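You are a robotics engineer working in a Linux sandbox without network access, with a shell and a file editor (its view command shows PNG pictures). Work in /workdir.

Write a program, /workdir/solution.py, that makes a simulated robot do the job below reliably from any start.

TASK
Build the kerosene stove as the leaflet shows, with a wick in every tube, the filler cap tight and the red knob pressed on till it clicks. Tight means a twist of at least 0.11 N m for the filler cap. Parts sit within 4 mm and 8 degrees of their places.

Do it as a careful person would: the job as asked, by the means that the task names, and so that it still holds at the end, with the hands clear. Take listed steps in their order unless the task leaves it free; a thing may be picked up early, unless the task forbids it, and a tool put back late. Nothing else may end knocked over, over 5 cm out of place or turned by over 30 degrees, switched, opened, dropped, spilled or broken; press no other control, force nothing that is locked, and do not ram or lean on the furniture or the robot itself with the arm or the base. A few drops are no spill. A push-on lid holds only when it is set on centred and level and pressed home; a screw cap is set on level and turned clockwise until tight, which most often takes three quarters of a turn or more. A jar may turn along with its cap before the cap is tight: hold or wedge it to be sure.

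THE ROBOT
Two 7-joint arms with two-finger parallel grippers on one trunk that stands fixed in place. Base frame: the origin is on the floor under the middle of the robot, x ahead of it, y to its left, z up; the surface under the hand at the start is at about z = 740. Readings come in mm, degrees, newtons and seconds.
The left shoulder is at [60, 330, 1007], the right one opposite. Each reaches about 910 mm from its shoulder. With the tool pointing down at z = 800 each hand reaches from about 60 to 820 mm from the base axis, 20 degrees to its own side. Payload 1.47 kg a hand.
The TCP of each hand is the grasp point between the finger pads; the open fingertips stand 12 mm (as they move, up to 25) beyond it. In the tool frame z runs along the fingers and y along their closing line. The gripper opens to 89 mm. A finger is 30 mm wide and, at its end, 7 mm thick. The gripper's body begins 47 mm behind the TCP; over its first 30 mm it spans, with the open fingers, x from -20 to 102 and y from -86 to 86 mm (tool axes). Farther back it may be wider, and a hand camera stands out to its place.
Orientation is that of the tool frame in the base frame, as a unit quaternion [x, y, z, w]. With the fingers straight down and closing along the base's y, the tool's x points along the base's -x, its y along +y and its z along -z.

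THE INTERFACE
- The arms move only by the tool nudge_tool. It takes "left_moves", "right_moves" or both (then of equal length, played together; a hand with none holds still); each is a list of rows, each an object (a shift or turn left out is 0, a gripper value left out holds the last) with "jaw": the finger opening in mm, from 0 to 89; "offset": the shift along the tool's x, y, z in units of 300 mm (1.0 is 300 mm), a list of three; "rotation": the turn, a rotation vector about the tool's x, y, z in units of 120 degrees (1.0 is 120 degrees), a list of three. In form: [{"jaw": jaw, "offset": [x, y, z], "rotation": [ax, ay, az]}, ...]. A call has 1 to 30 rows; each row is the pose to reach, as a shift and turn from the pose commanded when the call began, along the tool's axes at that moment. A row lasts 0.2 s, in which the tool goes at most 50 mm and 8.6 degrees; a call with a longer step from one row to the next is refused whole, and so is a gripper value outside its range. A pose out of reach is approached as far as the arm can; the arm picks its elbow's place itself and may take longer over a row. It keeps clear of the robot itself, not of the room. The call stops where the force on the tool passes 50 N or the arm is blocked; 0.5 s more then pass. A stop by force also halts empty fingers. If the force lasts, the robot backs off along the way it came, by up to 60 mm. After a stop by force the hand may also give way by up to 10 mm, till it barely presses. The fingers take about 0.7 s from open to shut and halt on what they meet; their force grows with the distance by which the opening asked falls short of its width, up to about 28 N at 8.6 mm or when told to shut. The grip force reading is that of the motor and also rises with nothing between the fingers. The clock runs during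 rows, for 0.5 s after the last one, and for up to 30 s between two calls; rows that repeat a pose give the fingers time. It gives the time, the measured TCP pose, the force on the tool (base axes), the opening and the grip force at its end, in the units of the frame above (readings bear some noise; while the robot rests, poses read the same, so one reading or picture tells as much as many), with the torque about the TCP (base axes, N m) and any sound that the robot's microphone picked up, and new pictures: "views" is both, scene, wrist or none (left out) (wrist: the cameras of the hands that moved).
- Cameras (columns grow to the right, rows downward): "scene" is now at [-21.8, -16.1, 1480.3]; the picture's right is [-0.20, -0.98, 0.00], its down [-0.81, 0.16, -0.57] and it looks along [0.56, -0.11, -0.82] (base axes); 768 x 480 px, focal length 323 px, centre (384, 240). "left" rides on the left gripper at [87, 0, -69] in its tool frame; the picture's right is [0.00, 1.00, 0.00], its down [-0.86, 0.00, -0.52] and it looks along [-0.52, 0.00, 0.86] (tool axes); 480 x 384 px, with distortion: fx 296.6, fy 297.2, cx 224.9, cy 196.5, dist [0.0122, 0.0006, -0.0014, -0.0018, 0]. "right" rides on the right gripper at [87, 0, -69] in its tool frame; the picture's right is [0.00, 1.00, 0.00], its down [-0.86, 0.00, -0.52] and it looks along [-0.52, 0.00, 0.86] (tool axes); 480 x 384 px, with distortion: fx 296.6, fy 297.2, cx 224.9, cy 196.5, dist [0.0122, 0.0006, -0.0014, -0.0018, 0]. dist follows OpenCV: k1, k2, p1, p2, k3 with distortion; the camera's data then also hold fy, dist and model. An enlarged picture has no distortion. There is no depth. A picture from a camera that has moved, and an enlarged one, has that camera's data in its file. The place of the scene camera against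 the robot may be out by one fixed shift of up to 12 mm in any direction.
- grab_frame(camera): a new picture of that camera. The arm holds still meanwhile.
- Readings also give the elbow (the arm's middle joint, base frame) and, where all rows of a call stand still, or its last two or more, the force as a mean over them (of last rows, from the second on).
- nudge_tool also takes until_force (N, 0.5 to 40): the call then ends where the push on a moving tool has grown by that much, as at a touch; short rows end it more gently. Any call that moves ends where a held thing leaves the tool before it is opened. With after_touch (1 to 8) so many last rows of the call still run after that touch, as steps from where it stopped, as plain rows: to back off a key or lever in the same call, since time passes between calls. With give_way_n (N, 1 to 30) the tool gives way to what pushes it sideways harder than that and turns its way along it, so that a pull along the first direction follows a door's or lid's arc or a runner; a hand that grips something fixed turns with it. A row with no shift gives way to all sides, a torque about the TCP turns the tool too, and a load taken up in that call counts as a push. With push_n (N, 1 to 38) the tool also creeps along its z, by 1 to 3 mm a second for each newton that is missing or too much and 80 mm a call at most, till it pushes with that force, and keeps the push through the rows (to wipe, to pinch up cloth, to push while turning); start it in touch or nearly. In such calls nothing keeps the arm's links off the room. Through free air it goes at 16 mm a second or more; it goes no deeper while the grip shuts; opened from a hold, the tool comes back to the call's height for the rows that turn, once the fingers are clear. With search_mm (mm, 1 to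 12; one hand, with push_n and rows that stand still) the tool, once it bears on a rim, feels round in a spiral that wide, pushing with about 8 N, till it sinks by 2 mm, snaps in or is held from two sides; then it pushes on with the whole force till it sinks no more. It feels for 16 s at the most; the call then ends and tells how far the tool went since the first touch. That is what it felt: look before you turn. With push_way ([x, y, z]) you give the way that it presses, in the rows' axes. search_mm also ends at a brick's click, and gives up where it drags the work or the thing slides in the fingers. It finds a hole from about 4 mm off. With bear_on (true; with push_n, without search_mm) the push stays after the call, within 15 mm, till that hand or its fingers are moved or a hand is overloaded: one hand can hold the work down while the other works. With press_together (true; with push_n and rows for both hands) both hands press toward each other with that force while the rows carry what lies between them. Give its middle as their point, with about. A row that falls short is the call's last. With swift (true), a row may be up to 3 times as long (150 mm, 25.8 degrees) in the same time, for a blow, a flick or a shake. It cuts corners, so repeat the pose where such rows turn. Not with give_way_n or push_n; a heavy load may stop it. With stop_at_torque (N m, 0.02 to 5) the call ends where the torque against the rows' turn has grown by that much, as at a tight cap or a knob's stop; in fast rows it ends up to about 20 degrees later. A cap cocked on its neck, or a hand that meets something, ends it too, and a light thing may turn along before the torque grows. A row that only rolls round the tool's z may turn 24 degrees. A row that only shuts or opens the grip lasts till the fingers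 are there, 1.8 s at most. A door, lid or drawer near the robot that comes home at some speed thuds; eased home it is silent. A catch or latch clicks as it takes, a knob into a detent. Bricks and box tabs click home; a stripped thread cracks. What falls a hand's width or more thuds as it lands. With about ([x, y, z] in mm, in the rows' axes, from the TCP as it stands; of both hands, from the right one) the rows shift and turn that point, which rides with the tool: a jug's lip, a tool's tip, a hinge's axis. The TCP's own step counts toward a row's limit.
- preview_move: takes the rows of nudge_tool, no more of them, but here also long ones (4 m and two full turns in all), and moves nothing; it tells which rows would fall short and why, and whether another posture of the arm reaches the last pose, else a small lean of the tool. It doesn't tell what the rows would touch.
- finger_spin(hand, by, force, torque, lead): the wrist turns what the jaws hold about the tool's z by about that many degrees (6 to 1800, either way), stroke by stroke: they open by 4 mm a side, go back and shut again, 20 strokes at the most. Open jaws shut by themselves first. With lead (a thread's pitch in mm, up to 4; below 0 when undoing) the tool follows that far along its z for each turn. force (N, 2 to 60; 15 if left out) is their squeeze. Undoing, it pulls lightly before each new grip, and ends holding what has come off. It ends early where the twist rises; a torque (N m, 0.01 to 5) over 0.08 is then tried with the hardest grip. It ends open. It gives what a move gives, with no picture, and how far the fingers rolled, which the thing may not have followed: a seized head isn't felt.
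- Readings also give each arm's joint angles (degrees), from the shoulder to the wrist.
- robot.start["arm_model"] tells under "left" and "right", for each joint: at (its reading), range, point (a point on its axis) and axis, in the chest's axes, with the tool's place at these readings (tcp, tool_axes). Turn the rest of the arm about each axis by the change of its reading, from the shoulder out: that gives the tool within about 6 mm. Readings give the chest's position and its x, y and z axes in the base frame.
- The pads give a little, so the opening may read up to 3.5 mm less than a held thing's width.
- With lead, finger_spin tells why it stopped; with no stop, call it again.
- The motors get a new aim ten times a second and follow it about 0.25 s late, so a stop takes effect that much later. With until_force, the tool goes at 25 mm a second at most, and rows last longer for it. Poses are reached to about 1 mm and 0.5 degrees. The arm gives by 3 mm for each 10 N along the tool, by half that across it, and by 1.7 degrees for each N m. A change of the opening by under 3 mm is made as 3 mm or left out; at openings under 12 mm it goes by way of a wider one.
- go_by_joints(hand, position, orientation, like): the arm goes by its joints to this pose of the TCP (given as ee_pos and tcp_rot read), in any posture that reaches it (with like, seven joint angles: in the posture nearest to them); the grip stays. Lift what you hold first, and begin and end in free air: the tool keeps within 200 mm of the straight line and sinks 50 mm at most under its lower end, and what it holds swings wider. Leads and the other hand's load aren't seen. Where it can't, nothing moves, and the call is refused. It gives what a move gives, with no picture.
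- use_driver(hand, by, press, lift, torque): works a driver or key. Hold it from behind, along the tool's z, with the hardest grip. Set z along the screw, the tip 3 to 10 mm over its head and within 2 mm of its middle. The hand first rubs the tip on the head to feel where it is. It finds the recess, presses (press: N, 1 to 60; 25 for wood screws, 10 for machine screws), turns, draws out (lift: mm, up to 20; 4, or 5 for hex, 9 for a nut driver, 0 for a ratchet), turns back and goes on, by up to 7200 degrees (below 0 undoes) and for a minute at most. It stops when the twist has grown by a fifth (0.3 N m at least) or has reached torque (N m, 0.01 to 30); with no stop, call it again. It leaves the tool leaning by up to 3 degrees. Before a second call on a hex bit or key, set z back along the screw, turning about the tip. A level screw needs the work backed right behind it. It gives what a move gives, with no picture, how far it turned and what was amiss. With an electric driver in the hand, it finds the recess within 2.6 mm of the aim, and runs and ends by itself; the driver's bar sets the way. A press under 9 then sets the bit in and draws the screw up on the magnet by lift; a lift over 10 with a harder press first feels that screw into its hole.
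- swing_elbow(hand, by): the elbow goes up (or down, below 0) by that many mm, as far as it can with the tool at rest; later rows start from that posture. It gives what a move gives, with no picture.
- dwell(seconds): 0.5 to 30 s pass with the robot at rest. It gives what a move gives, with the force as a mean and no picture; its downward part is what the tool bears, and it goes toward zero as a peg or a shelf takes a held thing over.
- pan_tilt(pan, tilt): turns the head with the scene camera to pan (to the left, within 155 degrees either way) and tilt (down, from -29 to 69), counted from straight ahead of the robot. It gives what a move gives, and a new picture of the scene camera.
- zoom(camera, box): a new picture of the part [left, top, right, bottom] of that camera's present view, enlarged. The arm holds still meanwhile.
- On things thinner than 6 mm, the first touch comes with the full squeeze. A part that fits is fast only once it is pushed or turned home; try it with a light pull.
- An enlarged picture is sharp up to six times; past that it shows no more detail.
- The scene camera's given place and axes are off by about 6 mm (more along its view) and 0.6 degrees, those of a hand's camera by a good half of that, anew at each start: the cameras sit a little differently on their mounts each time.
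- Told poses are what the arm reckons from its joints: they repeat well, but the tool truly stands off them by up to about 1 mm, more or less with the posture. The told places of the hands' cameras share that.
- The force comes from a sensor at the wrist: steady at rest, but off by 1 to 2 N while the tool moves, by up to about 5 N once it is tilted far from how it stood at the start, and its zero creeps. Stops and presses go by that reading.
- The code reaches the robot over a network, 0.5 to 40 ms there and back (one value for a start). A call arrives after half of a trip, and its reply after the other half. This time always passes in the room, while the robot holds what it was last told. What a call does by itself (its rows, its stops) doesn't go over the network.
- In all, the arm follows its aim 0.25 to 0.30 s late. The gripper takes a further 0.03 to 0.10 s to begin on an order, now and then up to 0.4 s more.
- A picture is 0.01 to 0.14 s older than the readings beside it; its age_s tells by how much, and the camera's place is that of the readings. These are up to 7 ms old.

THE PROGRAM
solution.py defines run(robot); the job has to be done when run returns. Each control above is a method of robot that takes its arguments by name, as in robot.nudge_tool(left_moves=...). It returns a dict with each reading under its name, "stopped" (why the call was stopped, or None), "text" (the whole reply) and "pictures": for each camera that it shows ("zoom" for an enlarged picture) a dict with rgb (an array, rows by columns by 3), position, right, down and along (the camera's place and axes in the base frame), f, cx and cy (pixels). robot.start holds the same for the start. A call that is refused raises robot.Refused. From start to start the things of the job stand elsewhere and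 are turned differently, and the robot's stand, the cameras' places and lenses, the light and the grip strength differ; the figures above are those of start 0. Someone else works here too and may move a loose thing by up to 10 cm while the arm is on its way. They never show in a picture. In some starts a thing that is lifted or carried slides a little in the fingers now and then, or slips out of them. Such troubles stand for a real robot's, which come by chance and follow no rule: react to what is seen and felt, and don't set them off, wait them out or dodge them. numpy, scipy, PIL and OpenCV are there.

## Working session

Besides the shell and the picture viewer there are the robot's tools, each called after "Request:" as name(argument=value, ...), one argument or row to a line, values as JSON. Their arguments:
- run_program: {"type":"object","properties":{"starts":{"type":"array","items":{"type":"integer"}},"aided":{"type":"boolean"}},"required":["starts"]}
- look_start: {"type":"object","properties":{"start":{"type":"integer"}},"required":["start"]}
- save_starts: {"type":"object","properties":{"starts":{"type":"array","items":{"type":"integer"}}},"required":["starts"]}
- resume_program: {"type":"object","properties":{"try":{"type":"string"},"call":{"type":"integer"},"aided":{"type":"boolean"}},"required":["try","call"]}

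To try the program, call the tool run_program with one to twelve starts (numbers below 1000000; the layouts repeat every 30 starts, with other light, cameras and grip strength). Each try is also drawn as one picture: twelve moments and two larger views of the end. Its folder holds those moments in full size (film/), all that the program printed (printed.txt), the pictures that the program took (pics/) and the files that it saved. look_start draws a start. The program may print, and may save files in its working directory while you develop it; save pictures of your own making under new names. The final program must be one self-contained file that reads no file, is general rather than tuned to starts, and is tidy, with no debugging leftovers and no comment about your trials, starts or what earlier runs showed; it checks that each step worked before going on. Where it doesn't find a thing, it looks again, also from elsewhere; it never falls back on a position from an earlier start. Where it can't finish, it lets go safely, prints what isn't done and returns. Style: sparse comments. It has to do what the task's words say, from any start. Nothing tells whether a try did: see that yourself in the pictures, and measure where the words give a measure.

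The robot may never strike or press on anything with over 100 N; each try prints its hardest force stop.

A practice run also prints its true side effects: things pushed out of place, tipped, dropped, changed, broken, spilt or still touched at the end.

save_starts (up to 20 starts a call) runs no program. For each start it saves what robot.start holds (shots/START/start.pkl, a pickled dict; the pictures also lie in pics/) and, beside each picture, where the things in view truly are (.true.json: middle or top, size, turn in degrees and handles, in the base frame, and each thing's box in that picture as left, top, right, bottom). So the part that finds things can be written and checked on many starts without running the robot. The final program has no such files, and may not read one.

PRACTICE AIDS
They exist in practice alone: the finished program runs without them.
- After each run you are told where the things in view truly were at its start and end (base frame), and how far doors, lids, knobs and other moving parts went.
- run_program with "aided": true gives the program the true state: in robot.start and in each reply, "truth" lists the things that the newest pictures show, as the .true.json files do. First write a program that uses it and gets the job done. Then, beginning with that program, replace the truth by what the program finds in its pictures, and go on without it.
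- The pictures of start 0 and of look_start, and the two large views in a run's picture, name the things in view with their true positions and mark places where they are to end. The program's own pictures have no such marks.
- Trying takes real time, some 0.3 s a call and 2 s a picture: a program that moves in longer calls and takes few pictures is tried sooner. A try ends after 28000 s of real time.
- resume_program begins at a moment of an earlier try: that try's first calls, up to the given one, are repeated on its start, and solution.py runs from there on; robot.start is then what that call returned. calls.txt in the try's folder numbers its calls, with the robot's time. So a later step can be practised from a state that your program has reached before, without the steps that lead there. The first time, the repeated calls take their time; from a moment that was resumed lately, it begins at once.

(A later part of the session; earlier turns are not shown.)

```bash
    # -- looking

    def look(self, name, point=None, radius=0):
        """A list with one new view of the point, or of all that the camera sees; empty if it is out of sight."""
        camera = self.cameras[name]
        box = [0, 0, *camera.size.tolist()] if point is None else camera.box(point, radius)
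        if box is None:
            return []
        picture = self.robot.zoom(camera=name, box=box)['pictures']['zoom']
        view = View(picture, camera, [(arm.pose, arm.width) for arm in self.arms],
                    np.vstack([arm.links() for arm in self.arms]))
        note_view(view, picture)  #DEV
        return [view]

    def look_over_table(self):
        for arm in self.arms:
            self.park(arm)
        return [view for x in (380, 660) for y in (-340, 0, 340) for view in self.look('scene', [x, y, 780], 190)]

    def look_round(self, point, radius):
        """Close views of a point from all sides."""
        arm, views = self.arms[int(point[1] < 0)], []
        for winding in (70, 180, 290):
            if self.hover_to_see(arm, point, 370, winding):
                views += self.look(arm.name, point, radius)
        self.park(arm)
        return views + self.look('scene', point, radius)

    def fly_over(self, middle):
        """The hands' views of the table and closer ones of its middle, each time from other places."""
        ahead, aside, roll = next(self.detours)
        middle, views, close = middle + 70 * UP, [], []
        for arm in self.arms:
            views += self.look(arm.name)
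            board = middle + [ahead, aside * arm.side, -50]
            for point, distance, winding in ((board, 450, 230), (middle, 370, 290), (middle, 370, 180),
                                             (middle, 370, 70), (board, 450, 80)):
                if self.hover_to_see(arm, point, distance, winding + roll):
                    views += self.look(arm.name)
                    close += self.look(arm.name, point, 125) if point is middle else []
            self.park(arm)
        return views, close

    def stove(self):
        """The tank with those fitted parts that show clear edges, and those parts."""
        shape = TANK
        parts = [part for part in self.fitted if part.kind.name in ('red knob', 'filler cap', 'heat shield')]
        for part in parts:
            shape += part.shape.moved(*part.seat[:3, 3])
        if any(part.kind.name == 'outer sleeve' for part in self.fitted):
            shape += tube(57, 71, 160)
        return shape, parts

    def find_tank(self, views):
        shape, parts = self.stove()
        if self.tank:
            pose = self.tank.pose
            fit = Fit(shape, pose, pose, [3, 3, 0, 0, 0, 1.5], nearest_views(views, self.tank.middle, 2),
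                      [part for part in self.fitted if part not in parts])
            if fit.search().refine().quality() > 0.45:
                self.tank.pose = fit.pose
                return
        guesses = standing_guesses(replace(STOVE, shape=shape), Area(views, (200, -550), (950, 550), 3), [])
        found = detect(1, guesses, views, [])
        if not found:
            raise Trouble('the tank is not to be seen')
        self.tank = Part(STOVE, shift(*found[0].pose[:2, 3], TABLE) @ turn(z=heading(found[0].pose)))

    def calibrate(self, close, scene):
        """Takes the cameras' mounting errors from the tank, which all of them see."""
        pose = self.tank.pose
        singles = [Fit(TANK, pose, pose, [9, 9, 0, 0, 0, 1], [view]).search(8) for view in close]
        singles = [single for single in singles if single.quality() > 0.4]
        if len({single.views[0].camera for single in singles}) < 2 or len(singles) < 4:
            raise Trouble('the hands do not see the tank')
        pose = pose @ motion(np.mean([single.change for single in singles], 0))
        fit = Fit(TANK, pose, pose @ shift(z=80), [6, 6, 0, 0, 0, 1], [single.views[0] for single in singles])
        for view, single in zip(fit.views, singles):
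            found, meant = (carry(p, 80 * UP) for p in (single.pose, pose))
            fit.slips[view] = (view.project(found) - view.project(meant)) / view.scale(meant)
        fit.refine((4, 4, 3, 2, 1.5), True)
        axes, camera = fit.pose @ shift(z=80), self.cameras['scene']
        seen = Fit(TANK, fit.pose, axes, [15, 15, 0, 0, 0, 1], scene).search(8)
        camera.error = inverse(camera.mount) @ fit.pose @ inverse(seen.pose) @ camera.mount @ camera.error
        seen = Fit(TANK, fit.pose, axes, [0] * 6, scene).refine((4, 3, 2, 1.5, 1.5), True)
        log('calibrated', fit.pose[:3, 3], heading(fit.pose), fit.quality(), seen.quality(), [c.error[:3, 3] for c in self.cameras.values()])  #DEV
        if min(fit.quality(), seen.quality()) < 0.45:
            raise Trouble('the cameras do not agree on the tank')
        self.tank.pose = fit.pose

    def get_bearings(self):
        """The first look at the table."""
        self.tank, self.fixtures, self.loose = None, [], []
        for camera in self.cameras.values():
            camera.error = np.eye(4)
        scene, whole = self.look_over_table(), self.look('scene')
        balance(self.cameras['scene'], whole, MIDDLE)
        try:
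            self.find_tank(scene)
        except Trouble:
            views = self.fly_over(MIDDLE)[0]
            for arm in self.arms:
                balance(self.cameras[arm.name], views, MIDDLE)
            self.find_tank(scene + views)
        self.fixtures = find_leaflet(whole + scene, self.tank.pose[:3, 3])
        views, close = self.fly_over(self.tank.pose[:3, 3])
        self.calibrate(close, scene)
        for camera in self.cameras.values():
            balance(camera, scene + views, self.tank.pose[:3, 3])
        self.map_ground(scene + views)
        self.find_parts(scene + views)
        if any(self.missing(kind) for kind in KINDS.values()):
            self.survey(KINDS.values())

    def survey(self, needed, spot=None, seated=()):
        """Looks for the parts anew, first near a spot and at some seats, then all over while a needed one is missing."""
        refuted = []
        for round_ in range(3):
            views = self.look_over_table()
            self.find_tank(views)
            if spot is not None and not round_:
                views += self.look_round(spot, 150)
            else:
                wide, close = self.fly_over(self.tank.pose[:3, 3])
                self.map_ground(views + wide)
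                views += wide + close
            self.find_parts(views, seated, refuted)
            if not any(self.missing(kind) for kind in needed):
                return

    def table(self, views):
        x, y = self.tank.pose[:2, 3]
        return Area(views, (x - 330, y - 680), (x + 420, y + 680))

    def map_ground(self, views):
        """Notes where the boards lie, and for the bare places how far the next thing or edge is."""
        area, ground = self.table(views), []
        for paint, z in ((BARE, TABLE), (WOOD, BOARD)):
            mask = cv2.morphologyEx(np.uint8(area.paint(paint, z) > 0.45), cv2.MORPH_OPEN, np.ones((3, 3)))
            margin = area.step * cv2.distanceTransform(np.pad(mask, 1), cv2.DIST_L2, 3)[1:-1, 1:-1]
            ground.append(np.dstack([area.xy, 0 * margin + z, margin])[::5, ::5].reshape(-1, 4))
        spots = area.xy[::2, ::2][cv2.dilate(mask, None)[::2, ::2] > 0]
        self.boards, self.ground = np.c_[spots, np.full(len(spots), BOARD)], np.vstack(ground)

    def still_there(self, part, views):
        others = self.around(part.middle, part)
        fit = Fit(part.shape, part.pose, part.axes, [2, 2, 1.5, 1, 1, 0], nearest_views(views, part.middle, 3, others), others)
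        return fit.search(4).refine().quality() > 0.28 or fit.seen < 25

    def find_parts(self, views, seated=(), refuted=()):
        """Keeps the loose parts that are still there and adds the missing ones. Seated are parts that may be fitted."""
        self.loose = known = [part for part in self.loose if self.still_there(part, views)]
        table, refuted = self.table(views), refuted if isinstance(refuted, list) else []

        def add(kind, guesses):
            fresh = (guess for guess in guesses if not guess[1].clashes(refuted))
            self.loose = self.loose + detect(self.missing(kind), fresh, views, self.parts())

        for kind in KINDS.values():
            if self.missing(kind):
                add(kind, standing_guesses(kind, table, self.parts()))
        for kind in KINDS.values():
            if self.missing(kind):
                add(kind, [(0.5, Part(kind, self.tank.pose @ part.seat)) for part in seated if part.kind is kind])
            if self.missing(kind):
                stove = Area(views, self.tank.pose[:2, 3] - 130, self.tank.pose[:2, 3] + 130)
                guesses = (stray_guesses(kind, table, TABLE + 9 * np.arange(4))
                           + stray_guesses(kind, stove, TABLE + 9 * np.arange(4, 20)))
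                add(kind, sorted(guesses, key=lambda guess: -guess[0]))
        note_bench(self, views)  #DEV
        for part in [part for part in self.loose if part not in known]:
            if part.in_holder:
                self.fixtures = [thing for thing in self.fixtures if norm(thing.pose[:2, 3] - part.pose[:2, 3]) > 15]
                self.fixtures.append(Thing(part.kind.holder, part.pose))
            elif part.stray or part.kind.tumbles:
                views = self.look_round(part.middle, 25 + part.kind.span)
                quality = recognise(part, views, self.things(part))
                note_bench(self, views, 'close')  #DEV
                log(f'   examined q {quality:.2f}')  #DEV
                if quality < 0.33:
                    self.loose.remove(part)
                    refuted.append(part)
            if not part.in_holder: log('  ', part.kind.name, part.middle, 'lean %.1f' % lean(part.pose), 'axis', part.pose[:3, 2])  #DEV

    def refit(self, part, arm):
        """Measures a loose part from close by."""
        kind, middle, before = part.kind, part.middle, part.pose
        views = self.look(arm.name, middle, 25 + kind.span) + self.look('scene', middle, 45 + kind.span)
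        others, tipping, spin = self.around(middle, part), max(0.6 * part.tipping, 0.5), 1.5 * bool(kind.period)
        doubt = [2.5, 2.5, 0.5 if part.in_holder else 2, tipping, tipping, spin]
        fit = Fit(kind.shape, part.pose, part.axes, doubt, views, others).search().refine()
        part.pose = fit.pose
        flat = part.flat()
        if norm(turn_of(inverse(flat) @ part.pose)) < 0.7 * part.tipping and norm(flat[:3, 3] - part.pose[:3, 3]) < 6:
            axes = shift(*carry(flat, kind.height / 2 * UP))
            level = Fit(kind.shape, flat, axes, [1.5, 1.5, 0.2, 0.1, 0.1, 2 if 45 < lean(flat) < 135 else spin], views, others)
            fit = level if level.search(3).refine().quality() > fit.quality() - 0.1 else fit
        note_fit('refit', fit, before)  #DEV
        if fit.quality() < 0.35:
            part.pose = before
            raise Trouble(f'the {kind.name} is not where it was')
        part.pose = fit.pose

    def sight(self, arm, point, radius, *extra):
        """Follows the tank, and gives new views of the point that agree with it."""
        views, (shape, parts), followed = [], self.stove(), False
        for view in self.look(arm.name, point, radius) + self.look('scene', point, radius + 20):
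            others = self.around(point, self.tank, *parts) + list(extra)
            fit = Fit(shape, self.tank.pose, shift(*point), [2, 2, 1.5, 0, 0, 0.6], [view], others)
            sure = fit.search(4).refine().quality() > 0.4 and fit.seen > 60
            note_fit('tank', fit, self.tank.pose)  #DEV
            if sure and view.camera.arm:
                self.tank.pose = shift(z=TABLE - fit.pose[2, 3]) @ fit.pose
            if sure:
                view.told, view.play = self.tank.pose @ inverse(fit.pose) @ view.told, 0.0005
            if sure or view.camera.arm:
                views.append(view)
            followed |= sure
        if not followed:
            raise Trouble('the tank is not where it was')
        return views
E
cat > src/60_build.py <<'E'


# ---------------------------------------------------------------- planning

ANGLES = np.arange(0, 360, 10)
STEEPEST = 62


def tight_cost(gap, slack, tool):
    """How much a tool pose suffers from little room, little reach and its slant."""
    if gap < 1 or slack < 3:
        return np.inf
    return 0.6 * max(0, 7 - gap) ** 2 + 0.25 * max(0, 45 - slack) + 0.175 * slant(tool)


def parting(grip):
    """The opening that lets go."""
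    return max(12.0, grip.width + 7)


def withdrawn(kind, pose, grip, tool):
    """The tool drawn back from a grasp until the fingers are well clear of the part."""
    axis = pose[:3, 2] * np.sign(-pose[:3, 2] @ tool[:3, 2])
    way = axis if grip.offset or axis[2] > 0.9 else UP
    corners = carry(tool, [[x, 0, fingertip(grip.width)] for x in (-15.5, 15.5)])
    return shift(*way * ((carry(pose, kind.shape.cloud) @ way).max() - (corners @ way).min() + 22)) @ tool


@dataclass
class Plan:
    """Take is the tool in the frame of the part at pose. A stopover is a goal on the table instead of the seat."""
    cost: float
    arm: Arm
    pose: np.ndarray
    grip: Grip
    take: np.ndarray
    opening: float
    put: np.ndarray
    stopover: bool


class Planner:
    """Chooses hands and grasps for one part among the things on the bench."""

    def __init__(self, bench, part):
        self.bench, self.part, self.kind = bench, part, part.kind
        self.obstacles = bench.obstacles(part)

    def taking(self, arm, pose, grip, take):
        """Cost and opening of a grasp."""
        tool, options = pose @ take, [(np.inf, 0)]
        if slant(tool) > STEEPEST or arm.slack(tool) < 3:
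            return options[0]
        above = withdrawn(self.kind, pose, grip, tool)
        slack = min(arm.slack(tool), arm.slack(above))
        for spare, cost in (16, 0), (9, 5):
            opening = max(grip.width + spare, 12)
            cost += tight_cost(self.obstacles.gap(arm, tool, opening), slack, tool)
            if (cost < min(options)[0] and hand_distance(take, opening, self.kind.shape.cloud) > 1
                    and self.obstacles.gap(arm, above, opening) > 3):
                options.append((cost, opening))
        return min(options)

    def putting(self, arm, grip, seat, tool, stopover=False):
        """Cost of a tool pose at the seat, and how far above it the part has to be let go."""
        kind, options = self.kind, [(np.inf, 0)]
        hover = shift(z=45 if stopover else kind.hovers[0]) @ tool
        slack = min(arm.slack(tool), arm.slack(hover) + 10) if slant(tool) < STEEPEST else 0
        if slack < 13:
            return options[0]
        for rise in [0] if stopover else np.linspace(0, kind.guided - 2, 1 + int(kind.guided / 5)):
            gap = self.obstacles.gap(arm, shift(z=rise) @ tool, parting(grip))
            options.append((0.3 * rise + tight_cost(gap, slack, tool), rise))
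            if gap > 7:
                break
        cost, rise = min(options)
        if cost < np.inf and kind.radius < 20 and not stopover:
            eye = (hover @ self.bench.cameras[arm.name].mount)[:3, 3]
            foot = carry(seat, [kind.hovers[0] * UP])
            cost += 12 * any(part.hides(foot, eye)[0] for part in self.bench.fitted)
        return cost, rise

    def grasps(self, pose, goal):
        """Grasps, each at all angles about the axis, that are not too steep at either end; the least steep first."""
        kind, grasps = self.kind, []
        poses = [pose, pose @ kind.flip] if kind.reversible and lean(pose) > 45 else [pose]
        for pose, grip in itertools.product(poses, kind.grips):
            end = kind.flip if kind.tumbles and lean(pose) > 130 else np.eye(4)
            if lean(pose) > 45:
                end = end @ turn(z=np.degrees(np.arctan2(-pose[2, 1], -pose[2, 0]))) if lean(pose) < 130 else end
            for tilt, side in itertools.product(grip.tilts, (1, -1) if grip.offset else (1,)):
                takes = [end @ turn(z=angle) @ grip.pose(tilt, side) for angle in ANGLES]
                slants = [min(slant(place @ take) for take in takes) for place in (pose, goal)]
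                if max(slants) < STEEPEST:
                    grasps.append((grip.cost + 3 * (tilt < 0), 0.175 * sum(slants), pose, grip, takes))
        return sorted(grasps, key=lambda grasp: grasp[0] + grasp[1])

    def plans(self, start, goal, stopover=False, wanted=2):
        """Ways to take the part from one pose to another, the best first."""
        plans = []
        for (base, least, pose, grip, takes), arm in itertools.product(self.grasps(start, goal), self.bench.arms):
            base += 0.02 * max(0, 150 - arm.side * pose[1, 3])
            if sum(plan.cost < base + least for plan in plans) >= wanted:
                continue
            starts, openings = np.transpose([self.taking(arm, pose, grip, take) for take in takes])
            if starts.min() == np.inf:
                continue
            ends = np.array([self.putting(arm, grip, goal, goal @ take, stopover)[0] for take in takes])
            here, there = (np.array([arm.winding(place @ take) for take in takes]) for place in (pose, goal))
            costs = (base + (starts + 0.01 * np.abs(here - arm.winding(arm.aim)))[:, None] + ends
                     + 0.03 * np.abs(here[:, None] - there))
            if self.kind.period:
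                costs[(ANGLES[:, None] - ANGLES) % self.kind.period > 0] = np.inf
            i, j = np.unravel_index(costs.argmin(), costs.shape)
            if costs[i, j] < np.inf:
                plans.append(Plan(costs[i, j], arm, pose, grip, takes[i], openings[i], goal @ takes[j], stopover))
        return sorted(plans, key=lambda plan: plan.cost)

    def stopovers(self, seat):
        """Ways to set the part down so that it can go on to the seat, or at least on a freer spot."""
        kind, pose, moves = self.kind, self.part.pose, []
        rests = [kind.rest()] + [kind.rest(90, angle) for angle in range(0, 360, 45) if kind.may_lie and lean(pose) > 45]
        for spot in self.bench.clearings(self.part):
            plans = []
            for rest in rests + [kind.rest(180)] * (kind.tumbles and lean(pose) > 130):
                there = shift(*spot) @ rest
                for plan in self.plans(pose, there, True, 1)[:1]:
                    onward = self.plans(there, seat, False, 1)
                    if onward:
                        plans.append(replace(plan, cost=plan.cost + onward[0].cost))
                    elif norm(spot[:2] - pose[:2, 3]) > 60:
                        moves.append(plan)
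            yield from sorted(plans, key=lambda plan: plan.cost)
        yield from moves

    def choose(self, seat, shun):
        """The best plan that the arm can follow; after failures the first few come last."""
        plans = self.plans(self.part.pose, seat, False, 2 + shun)[:8]
        for plan in itertools.chain(plans[shun:], plans[:shun], self.stopovers(seat)):
            log(f'plan {self.kind.name} cost {plan.cost:.1f} {plan.arm.name} slant {slant(plan.pose @ plan.take):.0f} {slant(plan.put):.0f} wind {plan.arm.winding(plan.pose @ plan.take):.0f} {plan.arm.winding(plan.put):.0f} open {plan.opening:.0f} level {plan.grip.level} stopover {plan.stopover} cpu {time.process_time():.0f}')  #DEV
            self.bench.ready(plan.arm)
            tool = plan.pose @ plan.take
            hover = shift(z=45 if plan.stopover else self.kind.hovers[0]) @ plan.put
            if plan.arm.can_follow(withdrawn(self.kind, plan.pose, plan.grip, tool), tool, hover, plan.put):
                return plan
        return None


# ---------------------------------------------------------------- assembling

STEPS = ('red knob', 'filler cap', 'wick', 'inner sleeve', 'flame spreader', 'outer sleeve', 'heat shield', 'leg',
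         'pot ring')
CAP_GRIP = Grip(30, -4, 7)
CAP_ON, CAP_TIGHT = 71, 62
LEAD = 4.0
TWIST = 0.18


class Builder:
    def __init__(self, robot):
        self.robot = robot
        self.bench = Bench(robot)
        self.part = None
        self.failures = 0
        self.clicked = self.tight = False

    # -- the order of things

    def build(self):
        for arm in self.bench.arms:
            arm.move(arm.within_reach(shift(z=max(0, 1130 - arm.aim[2, 3])) @ arm.aim))
            arm.untwist()
        self.persist(self.bench.get_bearings)
        for kind in (KINDS[name] for name in STEPS):
            while self.free_seats(kind):
                self.persist(functools.partial(self.mount, kind), kind)
            if kind.name == 'filler cap':
                self.persist(self.tighten, kind)

    def persist(self, step, kind=None):
        """Does a step; after a mishap it gets clear, looks again and has another go."""
        for self.failures in range(7):
            log(f'==== {kind and kind.name} go {self.failures} t {self.robot_time():.0f} cpu {time.process_time():.0f}')  #DEV
            try:
                if self.failures:
                    self.recover(kind)
                return step()
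            except (Trouble, self.robot.Refused) as trouble:
                log('TROUBLE', trouble)  #DEV
                print(f'Trying again: {trouble}.')
        raise Trouble('it failed again and again')

    def get_clear(self, keep_load):
        for arm in self.bench.arms:
            if arm.aim[2, 3] < 1040:
                arm.feel(arm.within_reach(shift(z=55) @ arm.aim), 8, 12)
            if arm.load and not keep_load:
                self.put_aside(arm)
            if not arm.load and arm.width < 20:
                arm.jaws(30)

    def recover(self, kind):
        bench = self.bench
        self.get_clear(keep_load=self.failures % 2)
        if any(arm.load for arm in bench.arms):
            bench.find_tank(bench.look_over_table())
        elif kind:
            if self.part in bench.loose and self.failures > 1:
                bench.loose.remove(self.part)
            seated = [Part(kind, None) for _ in self.free_seats(kind)]
            for part, seat in zip(seated, self.free_seats(kind)):
                part.seat = seat
            bench.survey([kind], self.part.middle if self.part else None, seated)
            for part, seat in itertools.product(list(bench.loose), self.free_seats(kind)):
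                if part.kind is kind and self.sits(part.pose, seat) and (self.clicked or kind.name != 'red knob'):
                    self.note_fitted(part)

    def finish(self):
        """Lets go, clears the hands away and says what is left to do."""
        for step in (lambda: self.get_clear(False), *(functools.partial(self.bench.park, arm) for arm in self.bench.arms)):
            with contextlib.suppress(Trouble, self.robot.Refused):
                step()
        fitted = [part.kind.name for part in self.bench.fitted]
        left = [f'{KINDS[name].count - fitted.count(name)} x {name}' for name in STEPS if fitted.count(name) < KINDS[name].count]
        left += ['tightening the filler cap'] * (not self.tight)
        print('Not done: ' + ', '.join(left) + '.' if left else 'The stove is built.')

    def seats(self, kind):
        """Where the parts of a kind belong, in the tank's frame."""
        def fitted(name):
            return [part.seat for part in self.bench.fitted if part.kind.name == name]

        if kind.name == 'flame spreader':
            return [shift(*carry(fitted('inner sleeve')[0], 85 * UP)[:2], 148)]
        if kind.name == 'pot ring':
            tips = np.array([carry(seat, 130 * UP)[:2] for seat in fitted('leg')])
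            middle = tips.mean(0)
            return [shift(*middle, 180) @ turn(z=np.angle((((tips - middle) @ [1, 1j]) ** 3).sum(), deg=True) / 3)]
        radius, angles, z = {
            'red knob': (RIM_CIRCLE, [0], 65), 'filler cap': (RIM_CIRCLE, [NECK_ANGLE], CAP_ON),
            'wick': (WICK_CIRCLE, TUBE_ANGLES, 71), 'inner sleeve': (0, [0], 71), 'outer sleeve': (0, [0], 63),
            'heat shield': (0, [0], 55), 'leg': (RIM_CIRCLE, SOCKET_ANGLES, 55)}[kind.name]
        return [shift(*polar(radius, angle), z) for angle in angles]

    def free_seats(self, kind):
        """The farthest first."""
        taken = [part.seat for part in self.bench.fitted if part.kind is kind]
        free = [seat for seat in self.seats(kind) if all(norm(seat[:2, 3] - other[:2, 3]) > 10 for other in taken)]
        return sorted(free, key=lambda seat: -(self.bench.tank.pose @ seat)[0, 3])

    def mount(self, kind):
        """Brings one part of a kind to its seat."""
        for seat in self.free_seats(kind)[:1]:
            held = [arm for arm in self.bench.arms if arm.load]
            arm = held[0] if held else self.fetch(kind, self.bench.tank.pose @ seat)
            seat = self.deliver(arm, seat)
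            if kind.name == 'red knob':
                self.press_home(arm)
            part = self.let_go(arm)
            self.check_seated(arm, part, seat)
            self.note_fitted(part)

    def note_fitted(self, part):
        part.seat = inverse(self.bench.tank.pose) @ part.pose
        self.bench.loose = [other for other in self.bench.loose if other is not part]
        self.bench.fitted.append(part)

    # -- picking up and setting aside

    def fetch(self, kind, seat):
        """Picks a part up so that it can go on its seat; gives the arm that holds it."""
        for _ in range(7):
            parts = [part for part in self.bench.loose if part.kind is kind]
            if not parts:
                raise Trouble(f'no {kind.name} is to be seen')
            for self.part in sorted(parts, key=lambda part: (part.in_holder, norm(part.pose[:2, 3] - seat[:2, 3]))):
                planner = Planner(self.bench, self.part)
                plan = planner.choose(seat, self.failures // 2)
                if plan:
                    break
            else:
                raise Trouble(f'no hand can bring the {kind.name} to its place')
            arm, part = plan.arm, self.part
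            part.pose = plan.pose
            self.bench.travel(arm, withdrawn(kind, part.pose, plan.grip, part.pose @ plan.take), plan.opening)
            self.bench.refit(part, arm)
            if planner.taking(arm, part.pose, plan.grip, plan.take)[0] < np.inf:
                self.pick_up(part, plan)
                if not plan.stopover:
                    return arm
                self.set_down(arm, plan.put)
        raise Trouble(f'there is no room to take the {kind.name}')

    def pick_up(self, part, plan):
        arm, grip, kind, tool = plan.arm, plan.grip, part.kind, part.pose @ plan.take
        above = withdrawn(kind, part.pose, grip, tool)
        thin = isinstance(grip, FlankGrip) and kind.radius < 10
        arm.move(above, rest=0)
        if arm.feel(shift(z=-3 * thin) @ tool, 5):
            if norm(arm.pose[:3, 3] - tool[:3, 3]) > 3.5:
                arm.move(above, speed=15)
                raise Trouble(f'the fingers met something on the way to the {kind.name}')
            arm.play([shift(z=0.5) @ arm.aim] * 2)
        if abs(arm.jaws(0) - grip.width) > 2.7:
            arm.jaws(plan.opening)
            arm.move(above, speed=15)
            raise Trouble(f'the fingers missed the {kind.name}')
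        self.bench.loose.remove(part)
        arm.load, arm.grip, arm.hold = part, grip, inverse(arm.aim) @ part.pose
        lift = part.pose[:3, 2] * (kind.holder.cloud[:, 2].max() + 22) if part.in_holder else 45 * UP
        part.in_holder = False
        arm.move(shift(*lift) @ arm.aim, speed=15, rest=0)

    def set_down(self, arm, tool):
        """Sets the held part on the table, with the tool about at that pose."""
        self.bench.travel(arm, shift(z=45) @ tool)
        if not arm.feel(shift(z=5) @ tool, 5) and not arm.feel(shift(z=-25) @ tool, 2):
            raise Trouble(f'the {arm.load.kind.name} finds no ground')
        part = self.let_go(arm)
        part.pose, part.stray = part.flat(), True
        self.bench.loose.append(part)

    def put_aside(self, arm):
        part = arm.load
        part.pose = arm.aim @ arm.hold
        for spot in self.bench.clearings(part):
            tool = shift(*spot - [*part.middle[:2], part.shape.lowest(part.pose)]) @ arm.aim
            if min(arm.slack(tool), self.bench.obstacles().gap(arm, shift(z=5) @ tool, parting(arm.grip))) > 3:
                return self.set_down(arm, tool)
        raise Trouble(f'there is no place to put the {part.kind.name} aside')

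    def let_go(self, arm):
        part, grip = arm.load, arm.grip
        part.pose = arm.pose @ arm.hold
        arm.load = None
        arm.jaws(parting(grip))
        arm.move(withdrawn(part.kind, part.pose, grip, arm.aim), speed=15)
        return part

    # -- fitting

    def measure_load(self, arm, seat):
        """Finds how the part lies in the fingers, in the same pictures as the tank."""
        part, pose = arm.load, arm.pose @ arm.hold
        kind, grip = part.kind, arm.grip
        point = (carry(pose, kind.height * UP) + seat[:3, 3]) / 2
        views = self.bench.sight(arm, point, max(65 + 0.7 * kind.radius, 15 + point[2] - seat[2, 3]))
        axes = shift(*carry(arm.pose, 17 * UP)) @ turn(z=heading(arm.pose))
        doubts = ([[3, 2, 2.5, 2.5, 2, 2 * bool(kind.period)], [8, 3, 7, 4, 7, 5 * bool(kind.period)]] if grip.offset
                  else [[2.5, 2, 2.5, 0.4, 1.5, 0], [6, 2, 7, 1, 9, 0]])
        near, far = (Fit(kind.shape, pose, axes, doubt, views, self.bench.around(point, part)).search(rounds).refine()
                     for doubt, rounds in zip(doubts, (6, 8)))
        fit = far if far.quality() > near.quality() + 0.04 else near
        log(f'  near {near.quality():.2f} far {far.quality():.2f}')  #DEV
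        note_fit('held', fit, pose)  #DEV
        if fit.quality() < 0.3:
            raise Trouble(f'the {kind.name} is not as it was taken')
        arm.hold = inverse(arm.pose) @ fit.pose

    def line_up(self, arm, seat, hover):
        """Brings the held part over its seat, which is given in the tank's frame."""
        for _ in range(4):
            self.measure_load(arm, self.bench.tank.pose @ seat)
            goal = shift(z=hover) @ self.bench.tank.pose @ seat @ inverse(arm.hold)
            miss = inverse(arm.pose @ arm.hold) @ goal @ arm.hold
            arm.move(goal, speed=10)
            if norm(miss[:3, 3]) < 3 and norm(turn_of(miss)) < 4:
                return
        raise Trouble(f'the {arm.load.kind.name} does not line up')

    def best_spin(self, arm, seat):
        """The seat turned so that the hand has most room, and how far above it the part has to be let go."""
        planner, options = Planner(self.bench, arm.load), []
        for spin in range(0, 360, planner.kind.period or 5):
            pose = self.bench.tank.pose @ seat @ turn(z=spin)
            tool = pose @ inverse(arm.hold)
            cost, rise = planner.putting(arm, arm.grip, pose, tool)
            options.append((cost + 0.03 * abs(arm.winding(tool) - arm.winding(arm.aim)), rise, spin))
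        cost, rise, spin = min(options)
        log(f'spin cost {cost:.1f} rise {rise} spin {spin}')  #DEV
        if cost == np.inf:
            raise Trouble(f'the {planner.kind.name} cannot be set down as it is held')
        return seat @ turn(z=spin), rise

    def deliver(self, arm, seat):
        """Sets the held part on its seat; gives that seat as the part is turned."""
        bench, kind = self.bench, arm.load.kind

        def tool(height):
            return shift(z=height) @ bench.tank.pose @ seat @ inverse(arm.hold)

        for _ in range(3):
            hold = arm.hold
            seat, rise = self.best_spin(arm, seat)
            bench.travel(arm, tool(kind.hovers[0]))
            self.line_up(arm, seat, kind.hovers[0])
            slid = inverse(hold) @ arm.hold
            if norm(slid[:3, 3]) < 5 and norm(turn_of(slid)) < 5:
                break
        for attempt in range(3):
            blocked = False
            for hover in kind.hovers[1:]:
                blocked = arm.feel(tool(hover), 5)
                if not blocked:
                    self.line_up(arm, seat, hover)
            stages = ((kind.entry + 4, 5), (max(kind.entry - 4, rise), 1.2), (rise - 1.0 * (not rise), 3))
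            blocked = blocked or any(arm.feel(tool(height), speed) for height, speed in stages)
            if attempt and kind.guided < arm.pose[2, 3] - tool(0)[2, 3] < kind.entry + 4:
                arm.grope()
            log(f'lowered to {arm.pose[2, 3] - tool(0)[2, 3]:.1f} blocked {blocked}')  #DEV
            if arm.pose[2, 3] - tool(0)[2, 3] < kind.guided:
                return seat
            arm.move(shift(z=tool(kind.hovers[0])[2, 3] - arm.aim[2, 3]) @ arm.aim, speed=10)
            self.line_up(arm, seat, kind.hovers[0])
        raise Trouble(f'the {kind.name} does not go onto its seat')

    def sits(self, pose, seat):
        miss = inverse(self.bench.tank.pose @ seat) @ pose
        return norm(miss[:2, 3]) < 4 and abs(miss[2, 3]) < 5 and lean(miss) < 6

    def check_seated(self, arm, part, seat):
        """Looks whether a part sits as it should."""
        kind = part.kind
        part.pose = self.bench.tank.pose @ seat
        views = self.bench.sight(arm, part.middle, 65 + 0.7 * kind.radius, part)
        pose = self.bench.tank.pose @ seat
        doubt = [1.2, 1.2, 5, 1.5, 1.5, 1.5 * bool(kind.period)]
        fit = Fit(kind.shape, pose, pose, doubt, views, self.bench.around(part.middle, part)).search().refine()
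        note_fit('seated', fit, pose)  #DEV
        if fit.quality() < 0.3 or not self.sits(fit.pose, seat):
            raise Trouble(f'the {kind.name} does not sit in its place')
        part.pose = fit.pose

    def press_home(self, arm):
        start, zero = arm.aim, min(arm.read('ft_force')[2], 4)
        for depth in np.arange(2, 15, 2.0):
            arm.play([shift(z=-depth) @ start] * 2)
            self.clicked = any(sound in arm.reply['text'] for sound in ('snap', 'click'))
            if self.clicked or arm.read('ft_force')[2] - zero > 32:
                break
        arm.play([shift(z=0.5) @ arm.pose] * 2)
        if not self.clicked:
            raise Trouble('the red knob does not click')

    # -- the filler cap

    def screw_stroke(self, neck):
        """The arm, the first tool pose and the length of the best stroke at the cap."""
        obstacles, best = self.bench.obstacles(self.part), (0, None, None, 0)
        for tilt, arm in itertools.product(CAP_GRIP.tilts, self.bench.arms):
            tools = [neck @ turn(z=-angle) @ CAP_GRIP.pose(tilt) for angle in ANGLES]
            free = [min(arm.slack(tool), arm.slack(shift(z=45) @ tool)) > 8
                    and obstacles.gap(arm, shift(z=-3) @ tool, CAP_GRIP.width + 10) > 2.5 for tool in tools] * 2
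            for i, tool in enumerate(tools):
                steps = min((free[i:] + [False]).index(False) - 1, 15)
                worth = (10 * steps * (1 - abs(tilt) / 120) - 0.05 * norm(arm.aim[:3, 3] - neck[:3, 3])
                         - 0.02 * abs(arm.winding(tool) - 180 - 5 * steps) + 100)
                if steps > 1 and worth > best[0]:
                    best = worth, arm, tool, 10 * steps
        if not best[1]:
            raise Trouble('no hand can turn the filler cap')
        return best[1:]

    def stroke(self, arm, start, length, axis):
        """Turns the cap clockwise by that much at most; tells whether it bears the twist."""
        def at(angle, sink):
            return shift(*axis[:2], -sink) @ turn(z=-angle) @ shift(*-axis[:2]) @ start

        def twist():
            return (arm.read('ft_torque') + np.cross((arm.pose[:3, 3] - axis) / 1000, arm.read('ft_force')))[2]

        zero, angle = twist(), 0
        if abs(arm.jaws(0) - CAP_GRIP.width) > 2.7:
            raise Trouble('the fingers missed the filler cap')
        while angle < length - 2:
            angles = np.linspace(angle, length, int((length - angle) / 7.5) + 2)[1:]
            stop = arm.play([at(a, 1.2 + LEAD * a / 360) for a in angles], stop_at_torque=0.09)
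            if not stop:
                break
            angle = max(angle, (heading(start) - heading(arm.pose) + 20) % 360 - 20)
            sink = start[2, 3] - arm.pose[2, 3]
            for _ in range(8):
                angle += 1.5
                arm.play([at(angle, sink)] * 3)
                log(f'   twist {twist() - zero:.3f}')  #DEV
                if twist() - zero > TWIST:
                    return True
        return False

    def tighten(self):
        bench, seat = self.bench, self.seats(KINDS['filler cap'])[0]
        self.part = cap = next(part for part in bench.fitted if part.kind.name == 'filler cap')
        arm, start, length = self.screw_stroke(bench.tank.pose @ seat)
        log('stroke', arm.name, slant(start), arm.winding(start), length)  #DEV
        bench.ready(arm)
        bench.travel(arm, shift(z=45) @ start, 40)
        start = inverse(bench.tank.pose) @ start
        bench.sight(arm, cap.middle, 80)
        start, axis = bench.tank.pose @ start, (bench.tank.pose @ seat)[:3, 3]
        arm.move(shift(z=45) @ start)
        if arm.feel(start, 5):
            raise Trouble('the fingers met something on the way to the filler cap')
        for _ in range(int(1500 / length) + 1):
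            try:
                self.tight = self.stroke(arm, start, length, axis)
            finally:
                arm.jaws(40)
            if self.tight:
                break
            arm.move(start)
        else:
            raise Trouble('the filler cap does not get tight')
        arm.move(shift(z=45) @ arm.aim, speed=15)
        cap.seat = seat = shift(z=CAP_TIGHT - CAP_ON) @ seat
        self.check_seated(arm, cap, seat)

    def robot_time(self):  #DEV
        return max(a.reply['time'] for a in self.bench.arms)  #DEV


def run(robot):
    builder = Builder(robot)
    try:
        builder.build()
    except (Trouble, robot.Refused) as trouble:
        print(f'Stopping: {trouble}.')
    builder.finish()
E
cat > dev/p_capflip.py <<'E'

def run(robot):
    b = Builder(robot); bench = b.bench
    for arm in bench.arms:
        arm.move(arm.within_reach(shift(z=max(0, 1130 - arm.aim[2, 3])) @ arm.aim))
        arm.untwist()
    bench.get_bearings()
    b.persist(functools.partial(b.mount, KINDS['red knob']), KINDS['red knob'])
    cap = next(p for p in bench.loose if p.kind.name == 'filler cap'); kind = cap.kind
    if lean(cap.pose) > 90: cap.pose = cap.pose @ kind.flip
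    b.part = cap
    for rests in ([kind.rest(90, a) for a in range(0, 360, 45)], [kind.rest(180)]):
        pl = Planner(bench, cap); spot = bench.clearings(cap)[0]
        if len(rests) == 1:
            cap.pose = cap.pose @ kind.flip; rests = [kind.rest()]
        plan = min((p for r in rests for p in pl.plans(cap.pose, shift(*spot) @ r, True, 1)), key=lambda p: p.cost)
        log('capplan', plan.cost, plan.arm.name, slant(plan.pose @ plan.take), slant(plan.put), plan.grip, spot)
        arm = plan.arm; bench.ready(arm)
        bench.travel(arm, withdrawn(kind, cap.pose, plan.grip, cap.pose @ plan.take), plan.opening)
        bench.refit(cap, arm); b.pick_up(cap, plan); b.set_down(arm, plan.put)
        note_bench(bench, bench.look_round(cap.middle, 40), 'cap')
    note_bench(bench, bench.look_over_table() + bench.fly_over(bench.tank.pose[:3, 3])[0], 'capwide')
E
python3 dev/build.py src/*.py dev/p_capflip.py; python3 -m pyflakes solution.py 2>/dev/null | head
```

```text
2027 lines
```

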